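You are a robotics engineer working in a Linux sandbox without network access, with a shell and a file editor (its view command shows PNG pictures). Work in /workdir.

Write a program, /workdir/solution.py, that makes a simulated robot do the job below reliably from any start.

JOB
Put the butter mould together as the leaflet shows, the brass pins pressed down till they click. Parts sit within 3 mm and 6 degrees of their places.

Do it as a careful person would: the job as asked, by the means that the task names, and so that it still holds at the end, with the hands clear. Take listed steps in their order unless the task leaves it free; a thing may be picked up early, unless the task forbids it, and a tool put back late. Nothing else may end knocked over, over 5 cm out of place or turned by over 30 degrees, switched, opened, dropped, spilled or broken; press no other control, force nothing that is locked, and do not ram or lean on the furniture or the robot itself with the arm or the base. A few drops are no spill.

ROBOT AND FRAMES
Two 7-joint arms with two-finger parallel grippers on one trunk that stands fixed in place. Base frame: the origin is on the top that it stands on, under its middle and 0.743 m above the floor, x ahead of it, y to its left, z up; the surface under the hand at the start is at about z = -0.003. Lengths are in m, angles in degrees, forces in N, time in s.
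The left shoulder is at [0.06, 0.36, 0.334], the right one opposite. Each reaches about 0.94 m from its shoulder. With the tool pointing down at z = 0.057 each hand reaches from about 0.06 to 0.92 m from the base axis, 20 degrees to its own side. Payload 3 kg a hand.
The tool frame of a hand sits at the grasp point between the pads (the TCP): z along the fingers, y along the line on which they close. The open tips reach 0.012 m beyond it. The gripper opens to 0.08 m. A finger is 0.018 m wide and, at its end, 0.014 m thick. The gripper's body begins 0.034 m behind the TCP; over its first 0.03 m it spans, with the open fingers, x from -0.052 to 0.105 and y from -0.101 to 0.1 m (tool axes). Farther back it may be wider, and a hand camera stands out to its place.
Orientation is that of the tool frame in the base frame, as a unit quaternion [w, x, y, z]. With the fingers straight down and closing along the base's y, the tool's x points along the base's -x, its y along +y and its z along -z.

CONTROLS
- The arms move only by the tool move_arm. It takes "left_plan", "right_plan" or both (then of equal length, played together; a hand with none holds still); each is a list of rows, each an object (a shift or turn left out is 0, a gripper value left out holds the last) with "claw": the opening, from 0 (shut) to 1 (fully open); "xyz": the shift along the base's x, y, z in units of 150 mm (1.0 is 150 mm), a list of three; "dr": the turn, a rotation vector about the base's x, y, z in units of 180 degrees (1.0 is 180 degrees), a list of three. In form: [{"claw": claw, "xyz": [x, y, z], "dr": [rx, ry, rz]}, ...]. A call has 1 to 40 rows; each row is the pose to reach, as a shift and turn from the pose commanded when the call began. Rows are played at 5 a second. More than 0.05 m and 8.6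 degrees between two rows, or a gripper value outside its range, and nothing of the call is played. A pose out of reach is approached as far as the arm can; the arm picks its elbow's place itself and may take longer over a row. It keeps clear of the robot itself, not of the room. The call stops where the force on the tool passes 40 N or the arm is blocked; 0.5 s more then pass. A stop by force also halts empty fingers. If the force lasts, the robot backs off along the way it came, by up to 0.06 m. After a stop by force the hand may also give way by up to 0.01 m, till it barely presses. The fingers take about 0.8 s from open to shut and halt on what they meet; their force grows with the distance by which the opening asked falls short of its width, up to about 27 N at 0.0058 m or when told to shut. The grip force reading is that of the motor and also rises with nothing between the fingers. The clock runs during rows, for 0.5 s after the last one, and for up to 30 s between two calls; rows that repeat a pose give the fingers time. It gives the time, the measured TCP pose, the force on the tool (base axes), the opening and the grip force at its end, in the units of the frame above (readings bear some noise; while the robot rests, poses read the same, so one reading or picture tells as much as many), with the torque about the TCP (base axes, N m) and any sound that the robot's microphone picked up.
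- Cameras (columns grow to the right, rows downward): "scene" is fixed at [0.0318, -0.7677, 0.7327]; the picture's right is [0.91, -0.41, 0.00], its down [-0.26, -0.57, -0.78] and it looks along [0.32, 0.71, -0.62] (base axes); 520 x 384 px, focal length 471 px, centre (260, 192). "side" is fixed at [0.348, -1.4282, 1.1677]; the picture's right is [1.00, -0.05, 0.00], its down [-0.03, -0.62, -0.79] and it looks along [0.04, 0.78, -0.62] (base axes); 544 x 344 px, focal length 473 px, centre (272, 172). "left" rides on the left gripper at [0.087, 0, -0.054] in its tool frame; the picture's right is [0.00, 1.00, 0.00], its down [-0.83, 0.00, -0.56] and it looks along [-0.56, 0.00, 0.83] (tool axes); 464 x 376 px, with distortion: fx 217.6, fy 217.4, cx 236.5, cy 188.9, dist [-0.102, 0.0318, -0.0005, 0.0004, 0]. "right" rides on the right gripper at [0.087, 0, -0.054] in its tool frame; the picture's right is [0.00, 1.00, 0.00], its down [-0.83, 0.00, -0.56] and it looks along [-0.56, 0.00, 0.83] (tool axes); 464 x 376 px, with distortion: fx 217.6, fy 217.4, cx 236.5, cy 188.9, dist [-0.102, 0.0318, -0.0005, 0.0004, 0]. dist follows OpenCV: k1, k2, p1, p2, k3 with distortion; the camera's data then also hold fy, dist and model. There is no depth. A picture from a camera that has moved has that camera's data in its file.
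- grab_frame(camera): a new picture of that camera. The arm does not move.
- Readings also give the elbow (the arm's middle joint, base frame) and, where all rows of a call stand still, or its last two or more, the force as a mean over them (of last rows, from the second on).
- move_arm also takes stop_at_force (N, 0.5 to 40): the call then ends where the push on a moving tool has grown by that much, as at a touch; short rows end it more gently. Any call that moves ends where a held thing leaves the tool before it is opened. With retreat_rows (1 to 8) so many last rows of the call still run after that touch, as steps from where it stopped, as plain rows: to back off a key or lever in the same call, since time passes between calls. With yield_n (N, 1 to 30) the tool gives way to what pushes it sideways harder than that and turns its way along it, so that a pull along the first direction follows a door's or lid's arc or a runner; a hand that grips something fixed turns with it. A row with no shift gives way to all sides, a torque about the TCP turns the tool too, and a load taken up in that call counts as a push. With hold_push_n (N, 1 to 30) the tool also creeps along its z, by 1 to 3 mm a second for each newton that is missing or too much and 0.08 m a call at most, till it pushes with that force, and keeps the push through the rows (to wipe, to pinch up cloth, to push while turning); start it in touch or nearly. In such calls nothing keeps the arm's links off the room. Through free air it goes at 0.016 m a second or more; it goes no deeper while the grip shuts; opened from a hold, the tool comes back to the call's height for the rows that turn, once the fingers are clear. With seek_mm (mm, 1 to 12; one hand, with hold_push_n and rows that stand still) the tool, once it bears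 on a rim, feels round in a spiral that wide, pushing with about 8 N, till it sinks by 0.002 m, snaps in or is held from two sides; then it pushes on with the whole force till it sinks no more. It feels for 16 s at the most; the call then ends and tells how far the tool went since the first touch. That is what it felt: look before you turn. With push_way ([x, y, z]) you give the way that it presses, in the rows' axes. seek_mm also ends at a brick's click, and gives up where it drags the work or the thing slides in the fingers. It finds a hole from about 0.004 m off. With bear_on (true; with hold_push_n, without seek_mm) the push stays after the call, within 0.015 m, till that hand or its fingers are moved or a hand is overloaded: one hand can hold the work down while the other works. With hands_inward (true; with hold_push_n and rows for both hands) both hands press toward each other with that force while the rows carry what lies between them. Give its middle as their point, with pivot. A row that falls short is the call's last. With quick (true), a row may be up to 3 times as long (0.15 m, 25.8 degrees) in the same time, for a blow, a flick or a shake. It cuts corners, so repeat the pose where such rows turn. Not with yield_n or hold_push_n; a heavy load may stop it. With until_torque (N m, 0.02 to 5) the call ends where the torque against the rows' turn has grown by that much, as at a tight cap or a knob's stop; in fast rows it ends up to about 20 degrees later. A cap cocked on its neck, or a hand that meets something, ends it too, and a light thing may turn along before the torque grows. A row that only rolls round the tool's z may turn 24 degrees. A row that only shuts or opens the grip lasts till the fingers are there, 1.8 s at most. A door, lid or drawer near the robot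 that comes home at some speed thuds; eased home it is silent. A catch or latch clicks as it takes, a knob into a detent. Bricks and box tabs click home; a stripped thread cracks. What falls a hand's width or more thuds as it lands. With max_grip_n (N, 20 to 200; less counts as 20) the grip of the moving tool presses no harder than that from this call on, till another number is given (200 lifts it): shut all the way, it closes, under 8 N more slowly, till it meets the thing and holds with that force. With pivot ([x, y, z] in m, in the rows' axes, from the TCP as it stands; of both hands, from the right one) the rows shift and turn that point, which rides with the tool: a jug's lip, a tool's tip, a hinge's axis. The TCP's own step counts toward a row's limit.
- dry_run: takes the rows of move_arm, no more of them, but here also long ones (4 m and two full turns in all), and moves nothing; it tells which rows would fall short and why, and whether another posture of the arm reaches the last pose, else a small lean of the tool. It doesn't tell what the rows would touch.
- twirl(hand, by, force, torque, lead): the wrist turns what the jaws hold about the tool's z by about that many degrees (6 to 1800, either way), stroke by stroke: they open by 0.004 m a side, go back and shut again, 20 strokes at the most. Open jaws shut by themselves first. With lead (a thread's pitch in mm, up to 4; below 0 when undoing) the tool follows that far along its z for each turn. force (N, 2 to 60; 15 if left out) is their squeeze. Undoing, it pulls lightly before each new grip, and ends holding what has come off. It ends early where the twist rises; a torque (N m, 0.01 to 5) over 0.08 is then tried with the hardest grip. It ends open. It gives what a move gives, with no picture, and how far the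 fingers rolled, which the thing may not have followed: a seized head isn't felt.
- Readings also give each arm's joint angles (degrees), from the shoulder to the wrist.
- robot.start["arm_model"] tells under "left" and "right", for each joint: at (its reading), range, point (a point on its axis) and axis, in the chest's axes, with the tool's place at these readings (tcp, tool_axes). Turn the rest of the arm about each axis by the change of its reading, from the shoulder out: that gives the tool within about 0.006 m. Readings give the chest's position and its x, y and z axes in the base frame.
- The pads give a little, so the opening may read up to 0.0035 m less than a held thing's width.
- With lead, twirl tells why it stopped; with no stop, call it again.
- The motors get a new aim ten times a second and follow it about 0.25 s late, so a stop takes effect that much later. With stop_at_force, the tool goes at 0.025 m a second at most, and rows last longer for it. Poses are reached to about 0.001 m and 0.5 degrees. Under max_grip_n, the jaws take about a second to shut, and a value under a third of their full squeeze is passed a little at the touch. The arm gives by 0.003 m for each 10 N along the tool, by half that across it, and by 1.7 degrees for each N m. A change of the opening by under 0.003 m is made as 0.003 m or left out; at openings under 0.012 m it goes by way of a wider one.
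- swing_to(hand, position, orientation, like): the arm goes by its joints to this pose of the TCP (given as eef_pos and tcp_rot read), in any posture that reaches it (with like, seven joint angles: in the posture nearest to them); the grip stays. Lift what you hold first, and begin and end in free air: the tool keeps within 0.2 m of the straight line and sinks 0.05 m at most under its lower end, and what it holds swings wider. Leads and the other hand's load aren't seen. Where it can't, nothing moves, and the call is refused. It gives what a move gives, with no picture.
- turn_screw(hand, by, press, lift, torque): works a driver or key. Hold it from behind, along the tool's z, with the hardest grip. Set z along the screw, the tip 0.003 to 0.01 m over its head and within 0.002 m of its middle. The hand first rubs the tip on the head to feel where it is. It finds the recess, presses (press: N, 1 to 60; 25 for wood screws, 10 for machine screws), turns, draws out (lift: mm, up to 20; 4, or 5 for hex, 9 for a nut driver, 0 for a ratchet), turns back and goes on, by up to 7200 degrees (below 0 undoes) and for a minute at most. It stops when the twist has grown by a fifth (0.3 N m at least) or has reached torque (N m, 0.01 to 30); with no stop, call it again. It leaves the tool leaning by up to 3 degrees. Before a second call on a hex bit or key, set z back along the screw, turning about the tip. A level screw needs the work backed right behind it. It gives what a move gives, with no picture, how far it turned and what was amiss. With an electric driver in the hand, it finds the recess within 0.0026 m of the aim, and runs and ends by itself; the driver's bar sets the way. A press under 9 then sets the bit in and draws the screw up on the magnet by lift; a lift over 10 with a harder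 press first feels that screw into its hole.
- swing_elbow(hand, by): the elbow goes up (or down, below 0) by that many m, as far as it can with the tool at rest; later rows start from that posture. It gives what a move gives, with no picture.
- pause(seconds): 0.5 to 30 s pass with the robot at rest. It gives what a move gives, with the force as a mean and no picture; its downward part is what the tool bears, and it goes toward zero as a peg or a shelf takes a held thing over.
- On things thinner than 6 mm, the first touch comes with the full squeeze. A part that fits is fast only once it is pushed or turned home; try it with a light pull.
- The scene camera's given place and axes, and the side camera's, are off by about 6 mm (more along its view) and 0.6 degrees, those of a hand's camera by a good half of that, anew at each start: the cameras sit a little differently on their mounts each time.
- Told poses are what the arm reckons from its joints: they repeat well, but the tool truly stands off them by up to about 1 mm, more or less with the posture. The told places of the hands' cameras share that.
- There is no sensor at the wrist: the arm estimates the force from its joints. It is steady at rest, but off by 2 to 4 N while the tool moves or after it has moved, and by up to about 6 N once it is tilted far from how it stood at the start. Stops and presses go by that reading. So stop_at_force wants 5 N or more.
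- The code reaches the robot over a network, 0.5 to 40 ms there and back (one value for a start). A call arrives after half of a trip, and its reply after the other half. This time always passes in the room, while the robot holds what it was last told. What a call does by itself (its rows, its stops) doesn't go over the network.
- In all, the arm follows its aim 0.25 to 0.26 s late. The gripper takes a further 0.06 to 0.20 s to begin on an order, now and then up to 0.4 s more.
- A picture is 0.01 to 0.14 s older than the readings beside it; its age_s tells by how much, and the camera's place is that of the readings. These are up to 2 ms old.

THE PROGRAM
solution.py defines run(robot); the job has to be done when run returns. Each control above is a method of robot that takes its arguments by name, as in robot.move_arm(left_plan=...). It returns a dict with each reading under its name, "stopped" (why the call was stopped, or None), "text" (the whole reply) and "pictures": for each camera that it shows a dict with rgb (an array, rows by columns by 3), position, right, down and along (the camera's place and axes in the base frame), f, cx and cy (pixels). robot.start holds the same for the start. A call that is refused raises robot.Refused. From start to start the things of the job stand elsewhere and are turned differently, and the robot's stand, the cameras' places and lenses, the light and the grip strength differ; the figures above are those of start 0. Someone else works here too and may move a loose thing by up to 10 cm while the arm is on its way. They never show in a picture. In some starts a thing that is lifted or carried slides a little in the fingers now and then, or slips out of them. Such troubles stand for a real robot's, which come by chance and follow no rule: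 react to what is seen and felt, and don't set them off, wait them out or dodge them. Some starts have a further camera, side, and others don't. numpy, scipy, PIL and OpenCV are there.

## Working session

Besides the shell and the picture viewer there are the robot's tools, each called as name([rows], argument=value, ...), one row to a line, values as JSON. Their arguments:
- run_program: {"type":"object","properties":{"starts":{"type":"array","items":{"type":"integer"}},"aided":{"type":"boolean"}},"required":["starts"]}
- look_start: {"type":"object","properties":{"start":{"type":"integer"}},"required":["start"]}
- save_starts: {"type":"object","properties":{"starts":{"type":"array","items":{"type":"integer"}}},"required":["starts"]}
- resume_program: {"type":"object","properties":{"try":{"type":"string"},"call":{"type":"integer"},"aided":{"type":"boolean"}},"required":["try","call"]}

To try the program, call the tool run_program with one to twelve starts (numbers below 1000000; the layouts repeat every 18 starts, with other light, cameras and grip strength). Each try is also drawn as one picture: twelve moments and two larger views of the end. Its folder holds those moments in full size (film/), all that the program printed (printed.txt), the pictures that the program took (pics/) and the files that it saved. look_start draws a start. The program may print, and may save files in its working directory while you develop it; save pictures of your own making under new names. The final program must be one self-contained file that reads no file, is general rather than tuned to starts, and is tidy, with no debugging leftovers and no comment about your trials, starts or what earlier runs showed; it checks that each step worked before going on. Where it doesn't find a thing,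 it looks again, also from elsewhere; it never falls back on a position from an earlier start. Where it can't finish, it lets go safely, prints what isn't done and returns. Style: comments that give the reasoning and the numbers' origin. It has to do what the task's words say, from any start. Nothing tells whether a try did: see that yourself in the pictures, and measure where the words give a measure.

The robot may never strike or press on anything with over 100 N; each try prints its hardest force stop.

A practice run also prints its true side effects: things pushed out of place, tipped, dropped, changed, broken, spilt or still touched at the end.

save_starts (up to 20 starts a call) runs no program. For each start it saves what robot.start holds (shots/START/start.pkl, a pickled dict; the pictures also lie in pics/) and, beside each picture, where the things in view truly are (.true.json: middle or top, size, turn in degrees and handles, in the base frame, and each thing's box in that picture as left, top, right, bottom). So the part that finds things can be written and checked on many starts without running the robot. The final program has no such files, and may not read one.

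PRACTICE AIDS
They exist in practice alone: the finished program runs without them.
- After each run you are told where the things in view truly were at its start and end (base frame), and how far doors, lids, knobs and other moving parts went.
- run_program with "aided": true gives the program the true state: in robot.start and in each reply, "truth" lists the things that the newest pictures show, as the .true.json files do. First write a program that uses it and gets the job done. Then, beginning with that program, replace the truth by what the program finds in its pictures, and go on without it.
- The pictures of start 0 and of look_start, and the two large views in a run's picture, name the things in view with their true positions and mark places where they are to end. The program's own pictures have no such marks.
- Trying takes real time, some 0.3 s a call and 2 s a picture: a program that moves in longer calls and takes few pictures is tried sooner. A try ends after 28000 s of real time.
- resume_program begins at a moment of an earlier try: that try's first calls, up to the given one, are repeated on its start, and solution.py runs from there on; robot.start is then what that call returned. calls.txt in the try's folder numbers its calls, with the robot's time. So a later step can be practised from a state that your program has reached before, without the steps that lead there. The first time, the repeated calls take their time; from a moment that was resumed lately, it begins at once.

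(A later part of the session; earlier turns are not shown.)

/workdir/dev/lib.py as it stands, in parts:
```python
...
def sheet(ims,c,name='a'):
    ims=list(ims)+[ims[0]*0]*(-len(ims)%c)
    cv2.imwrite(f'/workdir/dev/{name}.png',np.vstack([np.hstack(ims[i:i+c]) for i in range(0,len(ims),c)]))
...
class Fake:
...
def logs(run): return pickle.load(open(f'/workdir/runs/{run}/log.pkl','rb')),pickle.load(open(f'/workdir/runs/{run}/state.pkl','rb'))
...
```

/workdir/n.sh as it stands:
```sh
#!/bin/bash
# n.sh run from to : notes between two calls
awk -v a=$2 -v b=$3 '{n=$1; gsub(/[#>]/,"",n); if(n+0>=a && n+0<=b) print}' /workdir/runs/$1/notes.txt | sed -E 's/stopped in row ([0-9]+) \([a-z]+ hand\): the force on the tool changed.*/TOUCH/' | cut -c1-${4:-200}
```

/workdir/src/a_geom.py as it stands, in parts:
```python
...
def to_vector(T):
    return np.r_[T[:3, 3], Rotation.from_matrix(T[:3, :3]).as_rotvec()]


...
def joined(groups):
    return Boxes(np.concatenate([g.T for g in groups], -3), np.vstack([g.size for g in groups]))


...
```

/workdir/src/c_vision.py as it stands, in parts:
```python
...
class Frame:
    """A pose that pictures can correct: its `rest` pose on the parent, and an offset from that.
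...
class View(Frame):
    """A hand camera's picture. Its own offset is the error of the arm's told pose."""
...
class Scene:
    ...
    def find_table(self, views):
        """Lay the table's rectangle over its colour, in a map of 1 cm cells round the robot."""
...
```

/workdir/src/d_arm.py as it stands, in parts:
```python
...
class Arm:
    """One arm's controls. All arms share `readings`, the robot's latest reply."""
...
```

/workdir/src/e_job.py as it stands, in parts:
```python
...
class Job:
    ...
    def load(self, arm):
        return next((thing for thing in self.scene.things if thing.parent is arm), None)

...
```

run_program(starts=[90,91,92,94,96,99,105,106], aided=true)

```text
start 90: the program ran to its end; ended at 631 s after 422 calls; force stops 0; side effects: none; picture: runs/029_start90/film.png
truly, at the start (base frame, m): butter mould base middle [0.228, -0.105, 0.007], turned -169.0 degrees; carved print block middle [0.417, -0.021, 0.007], turned -76.0 degrees; grooved side middle [0.235, 0.138, 0.036], turned 13.0 degrees; end piece middle [0.383, 0.354, 0.04], turned -104.0 degrees; wooden yoke middle [0.429, -0.15, 0.014], turned 63.0 degrees; grooved side middle [0.25, 0.073, 0.036], turned 13.0 degrees; end piece middle [0.369, 0.3, 0.04], turned -104.0 degrees; wooden yoke middle [0.634, -0.38, 0.014], turned -104.0 degrees; butter presser middle [0.363, -0.344, 0.036], turned -67.0 degrees; brass pin middle [0.47, 0.332, 0.055], turned -104.0 degrees; brass pin middle [0.456, 0.278, 0.055], turned -104.0 degrees; leaflet middle [0.649, 0.018, 0.129], turned -82.0 degrees; short drainer middle [0.415, 0.317, 0.011], turned -104.0 degrees
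truly, at the end (base frame, m): butter mould base middle [0.229, -0.106, 0.007], turned -169.0 degrees; carved print block middle [0.229, -0.106, 0.024], turned -169.0 degrees; grooved side middle [0.223, -0.074, 0.042], turned -169.0 degrees; end piece middle [0.289, -0.094, 0.046], turned 11.0 degrees; wooden yoke middle [0.306, -0.091, 0.072], turned -169.0 degrees; grooved side middle [0.236, -0.138, 0.042], turned 11.0 degrees; end piece middle [0.17, -0.118, 0.046], turned -169.0 degrees; wooden yoke middle [0.153, -0.122, 0.072], turned -169.0 degrees; butter presser middle [0.23, -0.106, 0.074], turned 11.0 degrees; brass pin middle [0.153, -0.121, 0.058], turned -139.0 degrees; brass pin middle [0.306, -0.091, 0.057], turned 41.0 degrees
Setback: the grooved side slipped out of the fingers.
The butter mould is put together.
cpu 113 calls 423 pics 71

start 91: the program ran to its end; ended at 80 s after 74 calls; force stops 10, the hardest at 103 N; side effects: none; picture: runs/029_start91/film.png
truly, at the start (base frame, m): butter mould base middle [0.272, -0.162, 0.004], turned 34.0 degrees; carved print block middle [0.485, -0.529, 0.003], turned -115.0 degrees; grooved side middle [0.242, 0.054, 0.033], turned 32.0 degrees; end piece middle [0.184, 0.24, 0.037], turned -69.0 degrees; wooden yoke middle [0.489, -0.399, 0.011], turned -17.0 degrees; grooved side middle [0.277, -0.002, 0.033], turned 32.0 degrees; end piece middle [0.204, 0.188, 0.037], turned -69.0 degrees; wooden yoke middle [0.444, -0.118, 0.011], turned 27.0 degrees; butter presser middle [0.447, -0.267, 0.033], turned 57.0 degrees; brass pin middle [0.268, 0.272, 0.051], turned -69.0 degrees; brass pin middle [0.288, 0.22, 0.051], turned -69.0 degrees; leaflet middle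 [0.582, -0.016, 0.125], turned -58.0 degrees
truly, at the end (base frame, m): butter mould base middle [0.272, -0.162, 0.004], turned 34.0 degrees; carved print block middle [0.485, -0.529, 0.003], turned -115.0 degrees; grooved side middle [0.242, 0.054, 0.033], turned 32.0 degrees; end piece middle [0.184, 0.24, 0.037], turned -69.0 degrees; wooden yoke middle [0.489, -0.399, 0.011], turned -17.0 degrees; grooved side middle [0.277, -0.002, 0.033], turned 32.0 degrees; end piece middle [0.204, 0.188, 0.037], turned -69.0 degrees; wooden yoke middle [0.444, -0.118, 0.011], turned 27.0 degrees; butter presser middle [0.447, -0.267, 0.033], turned 57.0 degrees; brass pin middle [0.268, 0.272, 0.051], turned -69.0 degrees; brass pin middle [0.288, 0.22, 0.051], turned -69.0 degrees; leaflet middle [0.582, -0.016, 0.125], turned -58.0 degrees
Setback: the leaflet was not found.
Setback: the leaflet was not found.
Setback: the leaflet was not found.
Setback: the leaflet was not found.
Not done: nothing was put together, since not all things were found.
cpu 8 calls 75 pics 20

start 92: the program ran to its end; ended at 1126 s after 634 calls; force stops 0; side effects: none; picture: runs/029_start92/film.png
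truly, at the start (base frame, m): butter mould base middle [0.38, -0.051, 0.001], turned -139.0 degrees; carved print block middle [0.292, -0.275, 0.001], turned -103.0 degrees; grooved side middle [0.358, 0.171, 0.03], turned 6.0 degrees; end piece middle [0.351, 0.348, 0.034], turned -91.0 degrees; wooden yoke middle [0.45, -0.507, 0.008], turned -48.0 degrees; grooved side middle [0.365, 0.105, 0.03], turned 6.0 degrees; end piece middle [0.35, 0.292, 0.034], turned -91.0 degrees; wooden yoke middle [0.514, -0.253, 0.008], turned 91.0 degrees; butter presser middle [0.401, -0.306, 0.03], turned -87.0 degrees; brass pin middle [0.441, 0.347, 0.049], turned -91.0 degrees; brass pin middle [0.44, 0.291, 0.049], turned -91.0 degrees; leaflet middle [0.612, 0.041, 0.123], turned -85.0 degrees; short drainer middle [0.391, 0.32, 0.005], turned -91.0 degrees; long drainer middle [0.362, 0.138, 0.0], turned -84.0 degrees
truly, at the end (base frame, m): butter mould base middle [0.381, -0.051, 0.001], turned -139.0 degrees; carved print block middle [0.382, -0.051, 0.017], turned -139.0 degrees; grooved side middle [0.36, -0.026, 0.036], turned -139.0 degrees; end piece middle [0.336, -0.09, 0.04], turned 41.0 degrees; wooden yoke middle [0.44, 0.0, 0.066], turned 41.0 degrees; grooved side middle [0.403, -0.076, 0.036], turned 41.0 degrees; end piece middle [0.427, -0.011, 0.04], turned -139.0 degrees; wooden yoke middle [0.323, -0.102, 0.066], turned 41.0 degrees; butter presser middle [0.401, -0.306, 0.03], turned -87.0 degrees; brass pin middle [0.441, 0.347, 0.049], turned -91.0 degrees; brass pin middle [0.476, 0.211, -0.003], turned -145.0 degrees
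Setback: the print block slipped out of the fingers.
Setback: the brass pin slipped out of the fingers.
Setback: no hand can get at the brass pin.
Setback: no hand can get at the brass pin.
Setback: no hand can get at the brass pin.
Setback: no hand can get at the brass pin.
Setback: no hand can get at the brass pin.
Giving up: no hand can get at the brass pin.
Not done: placing the brass pin, placing the presser.
cpu 179 calls 635 pics 96

start 94: the program ran to its end; ended at 3167 s after 1708 calls; force stops 0; side effects: bm end on the floor; picture: runs/029_start94/film.png
truly, at the start (base frame, m): butter mould base middle [0.204, -0.276, 0.01], turned -96.0 degrees; carved print block middle [0.133, -0.474, 0.01], turned -70.0 degrees; grooved side middle [0.28, -0.057, 0.039], turned -1.0 degrees; end piece middle [0.188, 0.135, 0.043], turned -121.0 degrees; wooden yoke middle [0.305, -0.639, 0.017], turned 52.0 degrees; grooved side middle [0.279, -0.123, 0.039], turned -1.0 degrees; end piece middle [0.159, 0.087, 0.043], turned -121.0 degrees; wooden yoke middle [0.284, -0.49, 0.017], turned 66.0 degrees; butter presser middle [0.322, -0.336, 0.039], turned 71.0 degrees; brass pin middle [0.265, 0.088, 0.058], turned -121.0 degrees; brass pin middle [0.237, 0.04, 0.058], turned -121.0 degrees; leaflet middle [0.503, -0.334, 0.132], turned -94.0 degrees; long drainer middle [0.279, -0.09, 0.009], turned -91.0 degrees
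truly, at the end (base frame, m): butter mould base middle [0.205, -0.276, 0.01], turned -95.0 degrees; carved print block middle [0.205, -0.277, 0.026], turned 85.0 degrees; grooved side middle [0.172, -0.274, 0.049], turned -95.0 degrees; end piece middle [0.074, 0.467, -0.736], turned -175.0 degrees; wooden yoke middle [0.305, -0.639, 0.017], turned 52.0 degrees; grooved side middle [0.238, -0.279, 0.045], turned 85.0 degrees; end piece middle [0.21, -0.216, 0.049], turned 85.0 degrees; wooden yoke middle [0.284, -0.49, 0.017], turned 66.0 degrees; butter presser middle [0.322, -0.336, 0.039], turned 71.0 degrees; brass pin middle [0.265, 0.088, 0.058], turned -121.0 degrees; brass pin middle [0.237, 0.04, 0.058], turned -121.0 degrees
Setback: the grooved side slipped out of the fingers.
Setback: the left arm did not get the end piece into its place.
Setback: a part of the mould seems to have moved.
Setback: a part of the mould seems to have moved.
Setback: a part of the mould seems to have moved.
Setback: a part of the mould seems to have moved.
Setback: a part of the mould seems to have moved.
Setback: a part of the mould seems to have moved.
Setback: the end piece slipped out of the fingers.
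Setback: a part of the mould seems to have moved.
Setback: a part of the mould seems to have moved.
Setback: a part of the mould seems to have moved.
Setback: the end piece slipped out of the fingers.
Setback: a part of the mould seems to have moved.
Setback: a part of the mould seems to have moved.
Setback: a part of the mould seems to have moved.
Setback: a part of the mould seems to have moved.
Setback: a part of the mould seems to have moved.
Setback: a part of the mould seems to have moved.
Setback: a part of the mould seems to have moved.
Setback: a part of the mould seems to have moved.
Setback: a part of the mould seems to have moved.
Setback: a part of the mould seems to have moved.
Setback: a part of the mould seems to have moved.
Setback: a part of the mould seems to have moved.
Setback: a part of the mould seems to have moved.
Setback: the end piece slipped out of the fingers.
Setback: a part of the mould seems to have moved.
Setback: the end piece slipped out of the fingers.
Setback: the end piece was not found.
Setback: the end piece was not found.
Setback: the end piece was not found.
Setback: the end piece was not found.
Giving up: the end piece was not found.
Not done: placing the end piece, placing the yoke, placing the brass pin, placing the presser.
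cpu 728 calls 1709 pics 315

start 96: the program ran to its end; ended at 680 s after 461 calls; force stops 0; side effects: none; picture: runs/029_start96/film.png
truly, at the start (base frame, m): butter mould base middle [0.233, -0.232, 0.003], turned 7.0 degrees; carved print block middle [0.283, -0.395, 0.003], turned -165.0 degrees; grooved side middle [0.353, 0.048, 0.032], turned -3.0 degrees; end piece middle [0.181, 0.18, 0.036], turned -83.0 degrees; wooden yoke middle [0.481, -0.243, 0.01], turned 136.0 degrees; grooved side middle [0.35, -0.018, 0.032], turned -3.0 degrees; end piece middle [0.188, 0.125, 0.036], turned -83.0 degrees; wooden yoke middle [0.405, -0.485, 0.01], turned 95.0 degrees; butter presser middle [0.398, -0.11, 0.032], turned 20.0 degrees; brass pin middle [0.27, 0.191, 0.051], turned -83.0 degrees; brass pin middle [0.277, 0.136, 0.051], turned -83.0 degrees; leaflet middle [0.64, -0.189, 0.125], turned -77.0 degrees; long drainer middle [0.351, 0.015, 0.002], turned -93.0 degrees
truly, at the end (base frame, m): butter mould base middle [0.234, -0.232, 0.003], turned 7.0 degrees; carved print block middle [0.234, -0.232, 0.019], turned -173.0 degrees; grooved side middle [0.238, -0.265, 0.038], turned 7.0 degrees; end piece middle [0.175, -0.239, 0.042], turned -173.0 degrees; wooden yoke middle [0.311, -0.224, 0.068], turned -173.0 degrees; grooved side middle [0.23, -0.2, 0.038], turned -173.0 degrees; end piece middle [0.295, -0.225, 0.042], turned 7.0 degrees; wooden yoke middle [0.157, -0.241, 0.068], turned -173.0 degrees; butter presser middle [0.234, -0.232, 0.07], turned -173.0 degrees; brass pin middle [0.157, -0.241, 0.054], turned 5.0 degrees; brass pin middle [0.311, -0.223, 0.054], turned -84.0 degrees
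Setback: the presser slipped out of the fingers.
The butter mould is put together.
cpu 92 calls 462 pics 74

start 99: the program ran to its end; ended at 820 s after 546 calls; force stops 0; side effects: none; picture: runs/029_start99/film.png
truly, at the start (base frame, m): butter mould base middle [0.191, -0.177, 0.005], turned -176.0 degrees; carved print block middle [0.287, -0.383, 0.005], turned -146.0 degrees; grooved side middle [0.285, 0.028, 0.034], turned 6.0 degrees; end piece middle [0.354, 0.177, 0.038], turned -72.0 degrees; wooden yoke middle [0.448, -0.414, 0.012], turned 39.0 degrees; grooved side middle [0.292, -0.038, 0.034], turned 6.0 degrees; end piece middle [0.372, 0.124, 0.038], turned -72.0 degrees; wooden yoke middle [0.386, -0.558, 0.012], turned 179.0 degrees; butter presser middle [0.436, -0.274, 0.034], turned -17.0 degrees; brass pin middle [0.439, 0.205, 0.053], turned -72.0 degrees; brass pin middle [0.457, 0.152, 0.053], turned -72.0 degrees; short drainer middle [0.401, 0.163, 0.009], turned -72.0 degrees; leaflet middle [0.649, -0.207, 0.127], turned -90.0 degrees; long drainer middle [0.288, -0.005, 0.004], turned -84.0 degrees
truly, at the end (base frame, m): butter mould base middle [0.191, -0.177, 0.005], turned -176.0 degrees; carved print block middle [0.191, -0.178, 0.022], turned -176.0 degrees; grooved side middle [0.188, -0.145, 0.04], turned -176.0 degrees; end piece middle [0.131, -0.181, 0.044], turned -176.0 degrees; wooden yoke middle [0.269, -0.172, 0.07], turned -176.0 degrees; grooved side middle [0.194, -0.21, 0.04], turned 4.0 degrees; end piece middle [0.251, -0.173, 0.044], turned 4.0 degrees; wooden yoke middle [0.114, -0.184, 0.07], turned 4.0 degrees; butter presser middle [0.19, -0.178, 0.072], turned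 4.0 degrees; brass pin middle [0.269, -0.172, 0.055], turned 65.0 degrees; brass pin middle [0.113, -0.183, 0.056], turned 124.0 degrees
Setback: the print block slipped out of the fingers.
Setback: the end piece slipped out of the fingers.
Setback: the end piece slipped out of the fingers.
Setback: the yoke slipped out of the fingers.
Setback: things near the presser have been moved.
The butter mould is put together.
cpu 135 calls 547 pics 92

start 105: the program ran to its end; ended at 1100 s after 666 calls; force stops 0; side effects: none; picture: runs/029_start105/film.png
truly, at the start (base frame, m): butter mould base middle [0.396, -0.242, 0.004], turned -172.0 degrees; carved print block middle [0.317, -0.398, 0.004], turned -90.0 degrees; grooved side middle [0.356, -0.025, 0.033], turned -12.0 degrees; end piece middle [0.399, 0.155, 0.037], turned -125.0 degrees; wooden yoke middle [0.173, -0.658, 0.011], turned 179.0 degrees; grooved side middle [0.341, -0.09, 0.033], turned -12.0 degrees; end piece middle [0.366, 0.109, 0.037], turned -125.0 degrees; wooden yoke middle [0.268, -0.518, 0.011], turned -11.0 degrees; butter presser middle [0.393, -0.529, 0.033], turned -180.0 degrees; brass pin middle [0.472, 0.103, 0.052], turned -125.0 degrees; brass pin middle [0.44, 0.057, 0.052], turned -125.0 degrees; leaflet middle [0.621, -0.299, 0.126], turned -99.0 degrees; short drainer middle [0.415, 0.109, 0.008], turned -125.0 degrees; long drainer middle [0.349, -0.057, 0.003], turned -102.0 degrees
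truly, at the end (base frame, m): butter mould base middle [0.397, -0.243, 0.004], turned -172.0 degrees; carved print block middle [0.397, -0.243, 0.02], turned 8.0 degrees; grooved side middle [0.392, -0.211, 0.039], turned -172.0 degrees; end piece middle [0.338, -0.252, 0.043], turned -172.0 degrees; wooden yoke middle [0.475, -0.233, 0.069], turned -172.0 degrees; grooved side middle [0.402, -0.276, 0.039], turned 8.0 degrees; end piece middle [0.457, -0.235, 0.043], turned -172.0 degrees; wooden yoke middle [0.32, -0.254, 0.069], turned -172.0 degrees; butter presser middle [0.397, -0.243, 0.071], turned -172.0 degrees; brass pin middle [0.32, -0.254, 0.054], turned -172.0 degrees; brass pin middle [0.474, -0.232, 0.054], turned 68.0 degrees
Setback: the print block slipped out of the fingers.
Setback: the grooved side slipped out of the fingers.
Setback: the grooved side slipped out of the fingers.
Setback: the end piece slipped out of the fingers.
Setback: the presser slipped out of the fingers.
The butter mould is put together.
cpu 209 calls 667 pics 111

start 106: the program ran to its end; ended at 1058 s after 654 calls; force stops 0; side effects: none; picture: runs/029_start106/film.png
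truly, at the start (base frame, m): butter mould base middle [0.223, 0.226, 0.002], turned 77.0 degrees; carved print block middle [0.275, -0.021, 0.001], turned -96.0 degrees; grooved side middle [0.355, 0.462, 0.031], turned 1.0 degrees; end piece middle [0.178, 0.61, 0.035], turned -76.0 degrees; wooden yoke middle [0.458, -0.049, 0.009], turned -136.0 degrees; grooved side middle [0.356, 0.396, 0.031], turned 1.0 degrees; end piece middle [0.192, 0.556, 0.035], turned -76.0 degrees; wooden yoke middle [0.266, -0.169, 0.009], turned 48.0 degrees; butter presser middle [0.409, 0.202, 0.031], turned 56.0 degrees; brass pin middle [0.266, 0.632, 0.05], turned -76.0 degrees; brass pin middle [0.279, 0.578, 0.05], turned -76.0 degrees; leaflet middle [0.598, 0.303, 0.123], turned -88.0 degrees; short drainer middle [0.224, 0.593, 0.006], turned -76.0 degrees
truly, at the end (base frame, m): butter mould base middle [0.223, 0.225, 0.002], turned 77.0 degrees; carved print block middle [0.223, 0.226, 0.018], turned -103.0 degrees; grooved side middle [0.19, 0.233, 0.037], turned -103.0 degrees; end piece middle [0.21, 0.166, 0.041], turned -103.0 degrees; wooden yoke middle [0.205, 0.15, 0.067], turned -103.0 degrees; grooved side middle [0.255, 0.218, 0.037], turned 77.0 degrees; end piece middle [0.236, 0.285, 0.041], turned 77.0 degrees; wooden yoke middle [0.24, 0.302, 0.067], turned 78.0 degrees; butter presser middle [0.222, 0.226, 0.069], turned 77.0 degrees; brass pin middle [0.205, 0.149, 0.052], turned -132.0 degrees; brass pin middle [0.24, 0.301, 0.052], turned -145.0 degrees
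Setback: the yoke slipped out of the fingers.
Setback: the brass pin slipped out of the fingers.
The butter mould is put together.
cpu 194 calls 655 pics 108
```

```bash
cd /workdir && ./n.sh 029_start91 0 26 330; python - <<'E'
import pickle
L=pickle.load(open('/workdir/runs/029_start91/log.pkl','rb'))
s=L[0][2]
for k in s:
    if 'eef' in k or 'joint' in k or 'elbow' in k or 'rot' in k:print(k,s[k])
for i,(n,k,o) in enumerate(L[:20]):
    if n=='swing_to':print(i,{a:[round(x,3) for x in b] if isinstance(b,list) else b for a,b in k.items()})
E
```

```text
  #1 move l 1.30 [596.9 51 419.6] [25 10 6 92 -1 78 31] [1 -0.6 -0.3] 80.00   
  #2 move r 2.90 [533.5 -432.5 420.4] [-9 -15 0 122 0 73 -9] [-0.7 -0.3 -0.4] 80.00   
  #7 swin r 7.80 [415.9 -414.8 450.4] [-19 -38 12 137 -3 79 -99] [0.6 1.3 1.8] 80.00   
  #10 swin r 10.90 [415.9 -414.7 449.9] [-14 -32 7 131 -3 88 -43] [-0.3 -1.2 1.3] 80.00   
  #13 swin r 14.20 [415.8 -414.8 449.9] [-6 -30 -4 129 2 90 21] [-1.4 -0.7 0.3] 80.00   
15> table 0.40 [1.442 0.769 0 0 0 -0.672]
  #16 swin l 16.90 [604.7 100.2 452.6] [22 8 4 91 -1 82 27] [1.1 0.6 1] 80.00 stopped (left hand): the force on the tool passed its limit at 103 N (the readings are from after the stop); the commanded pose is now the measured one stops so far: 1, the hardest at 103 N | stopped (left hand): the force on the tool passed its limit 
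  #17 swin r 19.20 [519.5 -359.7 450.2] [2 -18 -1 121 -1 77 1] [-0.1 -1.3 0.4] 80.00  stops so far: 1, the hardest at 103 N 
  #18 swin l 20.10 [612.6 98.6 450.7] [22 8 4 92 -2 78 29] [1.7 0.6 0.7] 80.00 stopped (left hand): the force on the tool passed its limit at 50 N (the readings are from after the stop); the commanded pose is now the measured one stops so far: 2, the hardest at 103 N | stopped (left hand): the force on the tool passed its limit 
  #19 swin l 21.20 [616.1 98.6 449.9] [22 8 4 92 -3 77 30] [-0.9 -0.6 1.3] 80.00 stopped (left hand): the force on the tool passed its limit at 47 N (the readings are from after the stop); the commanded pose is now the measured one stops so far: 3, the hardest at 103 N | stopped (left hand): the force on the tool passed its limi
19> discover <leaflet off[-6.4 12.6 -0 -0 -0 20.2] err[545.9 189.4 7.8 -71.3 0]> 0.01 [0 0 0.01]
  #20 move l 22.70 [615.8 97.8 449.6] [22 7 4 93 -2 77 30] [0.6 0.6 -0.4] 80.00  stops so far: 3, the hardest at 103 N 
  #21 move r 24.20 [520.6 -360 450.1] [2 -18 -1 121 -1 77 1] [0.1 -1.1 0.8] 80.00  stops so far: 3, the hardest at 103 N 
  #26 swin r 29.40 [420.2 -360 450.2] [-8 -38 10 137 -4 79 -99] [0.3 -1.4 1.8] 80.00  stops so far: 3, the hardest at 103 N 
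left_eef_pos [0.5974, 0.0505, 0.3066]
left_tcp_rot [0.0, 0.0, 1.0, 0.0]
left_joint angles [25.0, 13.7, 5.3, 104.5, -1.4, 61.9, 30.9]
left_elbow [0.1969, 0.288, 0.622]
right_eef_pos [0.534, -0.4326, 0.2875]
right_tcp_rot [-0.002, 0.0, 1.0, 0.001]
right_joint angles [-9.1, -8.5, 0.3, 135.2, 0.1, 53.4, -8.8]
right_elbow [0.095, -0.365, 0.659]
7 {'hand': 'right', 'position': [0.416, -0.414, 0.45], 'orientation': [-0.062, -0.704, 0.704, -0.062], 'like': [-18.516, -37.913, 11.443, 136.765, -2.912, 78.976, -98.827]}
10 {'hand': 'right', 'position': [0.416, -0.414, 0.45], 'orientation': [-0.083, -0.3, 0.95, -0.026], 'like': [-14.753, -31.47, 7.553, 130.636, -2.935, 87.89, -43.257]}
13 {'hand': 'right', 'position': [0.416, -0.414, 0.45], 'orientation': [-0.084, 0.258, 0.962, 0.023], 'like': [-5.618, -29.867, -3.916, 129.154, 1.645, 89.997, 21.01]}
16 {'hand': 'left', 'position': [0.513, 0.44, 0.65], 'orientation': [-0.0, -0.087, 0.996, 0.0], 'like': [-9.996, -8.841, -0.002, 80.676, -0.008, 108.16, -0.0]}
17 {'hand': 'right', 'position': [0.52, -0.36, 0.45], 'orientation': [-0.0, -0.0, 1.0, 0.0], 'like': [0.018, -18.264, -0.012, 120.825, -0.0, 77.446, 0.007]}
18 {'hand': 'left', 'position': [0.87, 0.402, 0.32], 'orientation': [0.122, -0.026, 0.992, 0.003], 'like': [-2.971, 45.41, 0.006, 56.356, -0.007, 64.229, -0.0]}
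19 {'hand': 'left', 'position': [0.809, 0.548, 0.389], 'orientation': [0.223, -0.119, 0.967, 0.028], 'like': [-14.08, 25.847, 0.001, 83.051, -0.002, 45.097, -0.0]}
```

View /workdir/runs/029_start91/film.png

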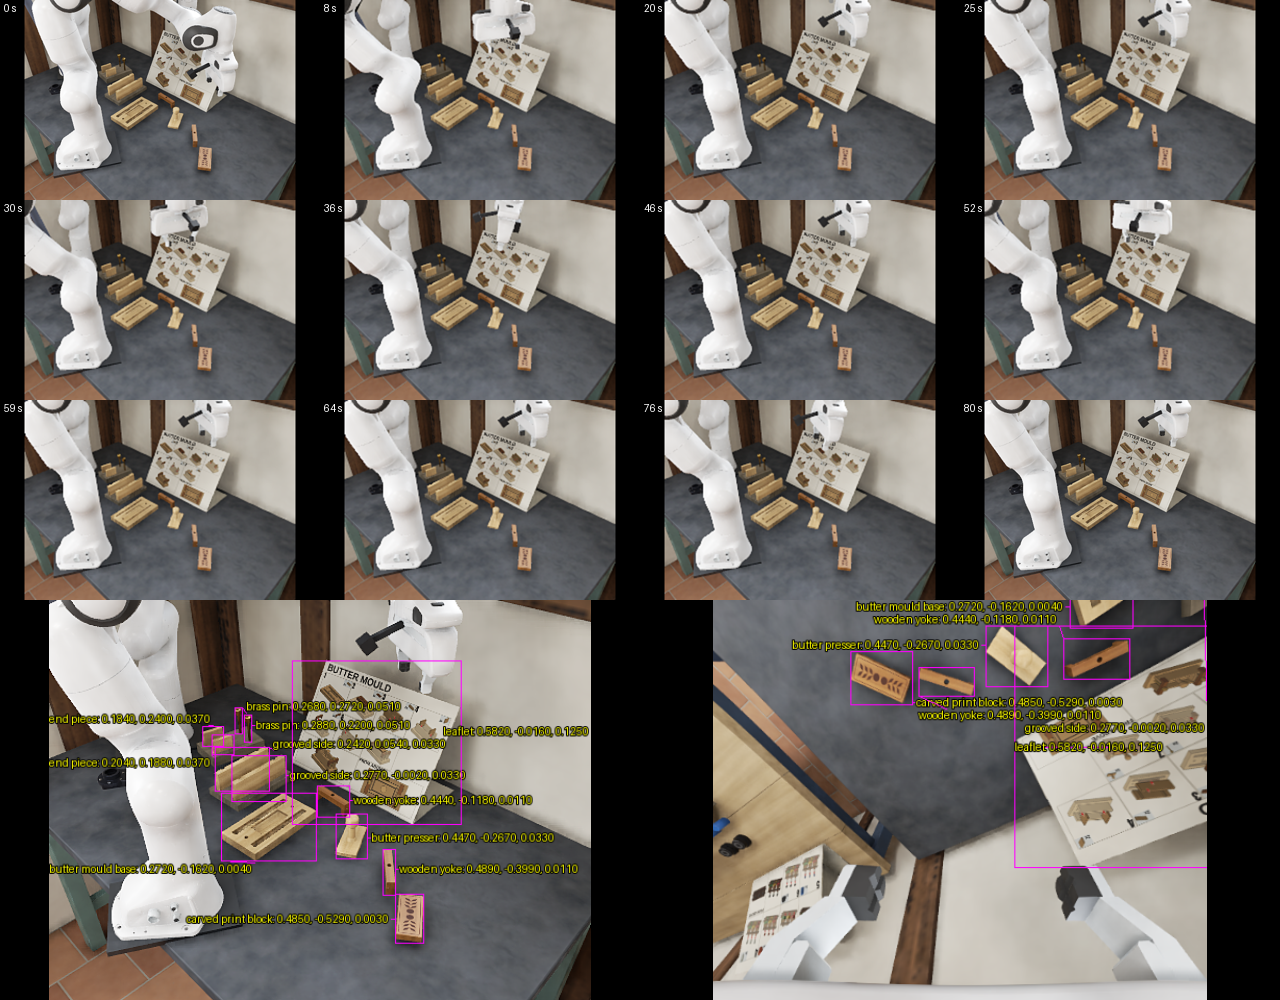

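```bash
cd /workdir/dev && cat > tb0.py <<'E'
from lib import *
import glob
out={}
for r in sorted(glob.glob('/workdir/runs/*')):
    run=r.split('/')[-1]
    if int(run[:3])<12 or run[:3] in('027','028') or not os.path.exists(r+'/state.pkl'):continue
    L,S=logs(run);idx=[i for i,l in enumerate(L) if l[0]=='grab_frame'][:5]
    if 'arm_model' in L[0][2] and L[0][2]['time']<1 and len(idx)==5:
        st=S[max(S)]['table'];F=Frame(None,st[0],0);F.offset=st[1]
        out[run.split('start')[1]]=(L[:idx[-1]+1],F.T)
    logs.cache_clear()
out['91']=(out['91'][0],None)
pickle.dump(out,open('tb.pkl','wb'));print(len(out))
E
python tb0.py; cat > tb1.py <<'E'
from lib import *
D=pickle.load(open('tb.pkl','rb'))
def prep(k):
    L,T=D[k];j=Job(Fake(dict(L[0][2])));V=[];rd=dict(L[0][2])
    for n,kw,o in L:
        if n=='grab_frame':h=kw['camera'];V.append(View(o['pictures'][h],getattr(j,h).mount,joined([j.feet]+[Arm(None,a,rd).boxes for a in('left','right')])))
        else:rd.update(o)
    return j,V,T
def g(x):return cv2.cvtColor((np.clip(x,0,1)*255).astype(np.uint8),cv2.COLOR_GRAY2BGR)
if __name__=='__main__':
    j,V,T=prep(sys.argv[1]);print(j.scene.find_table(V),to_vector(j.scene.table.T))
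    sp=D[sys.argv[1]][0][0][2]['pictures']['scene'];print({k:v for k,v in sp.items() if k!='rgb'})
    ims=[v.image[...,::-1].astype(np.uint8) for v in V]+[cv2.resize(sp['rgb'][...,::-1],(464,376))]+[g(np.where(v.free_depth>8,v.evidence['light'],.5)) for v in V]+[cv2.resize(g(j.scene.dark[::-1,::-1]/2+.5),(464,376))]
    sheet([cv2.resize(i,None,fx=.65,fy=.65) for i in ims],6)
E
python tb1.py 91
```

```text
70
0.39654848 [ 1.44246726  0.76927772  0.          0.          0.         -0.67195176]
{'position': array([ 0.1102, -1.2105,  0.8667]), 'right': array([ 0.9658, -0.2592,  0.    ]), 'down': array([-0.1547, -0.5766, -0.8023]), 'along': array([ 0.208 ,  0.7748, -0.597 ]), 'f': 527.5, 'cx': 260.0, 'cy': 192.0, 'age_s': 0.034}
```

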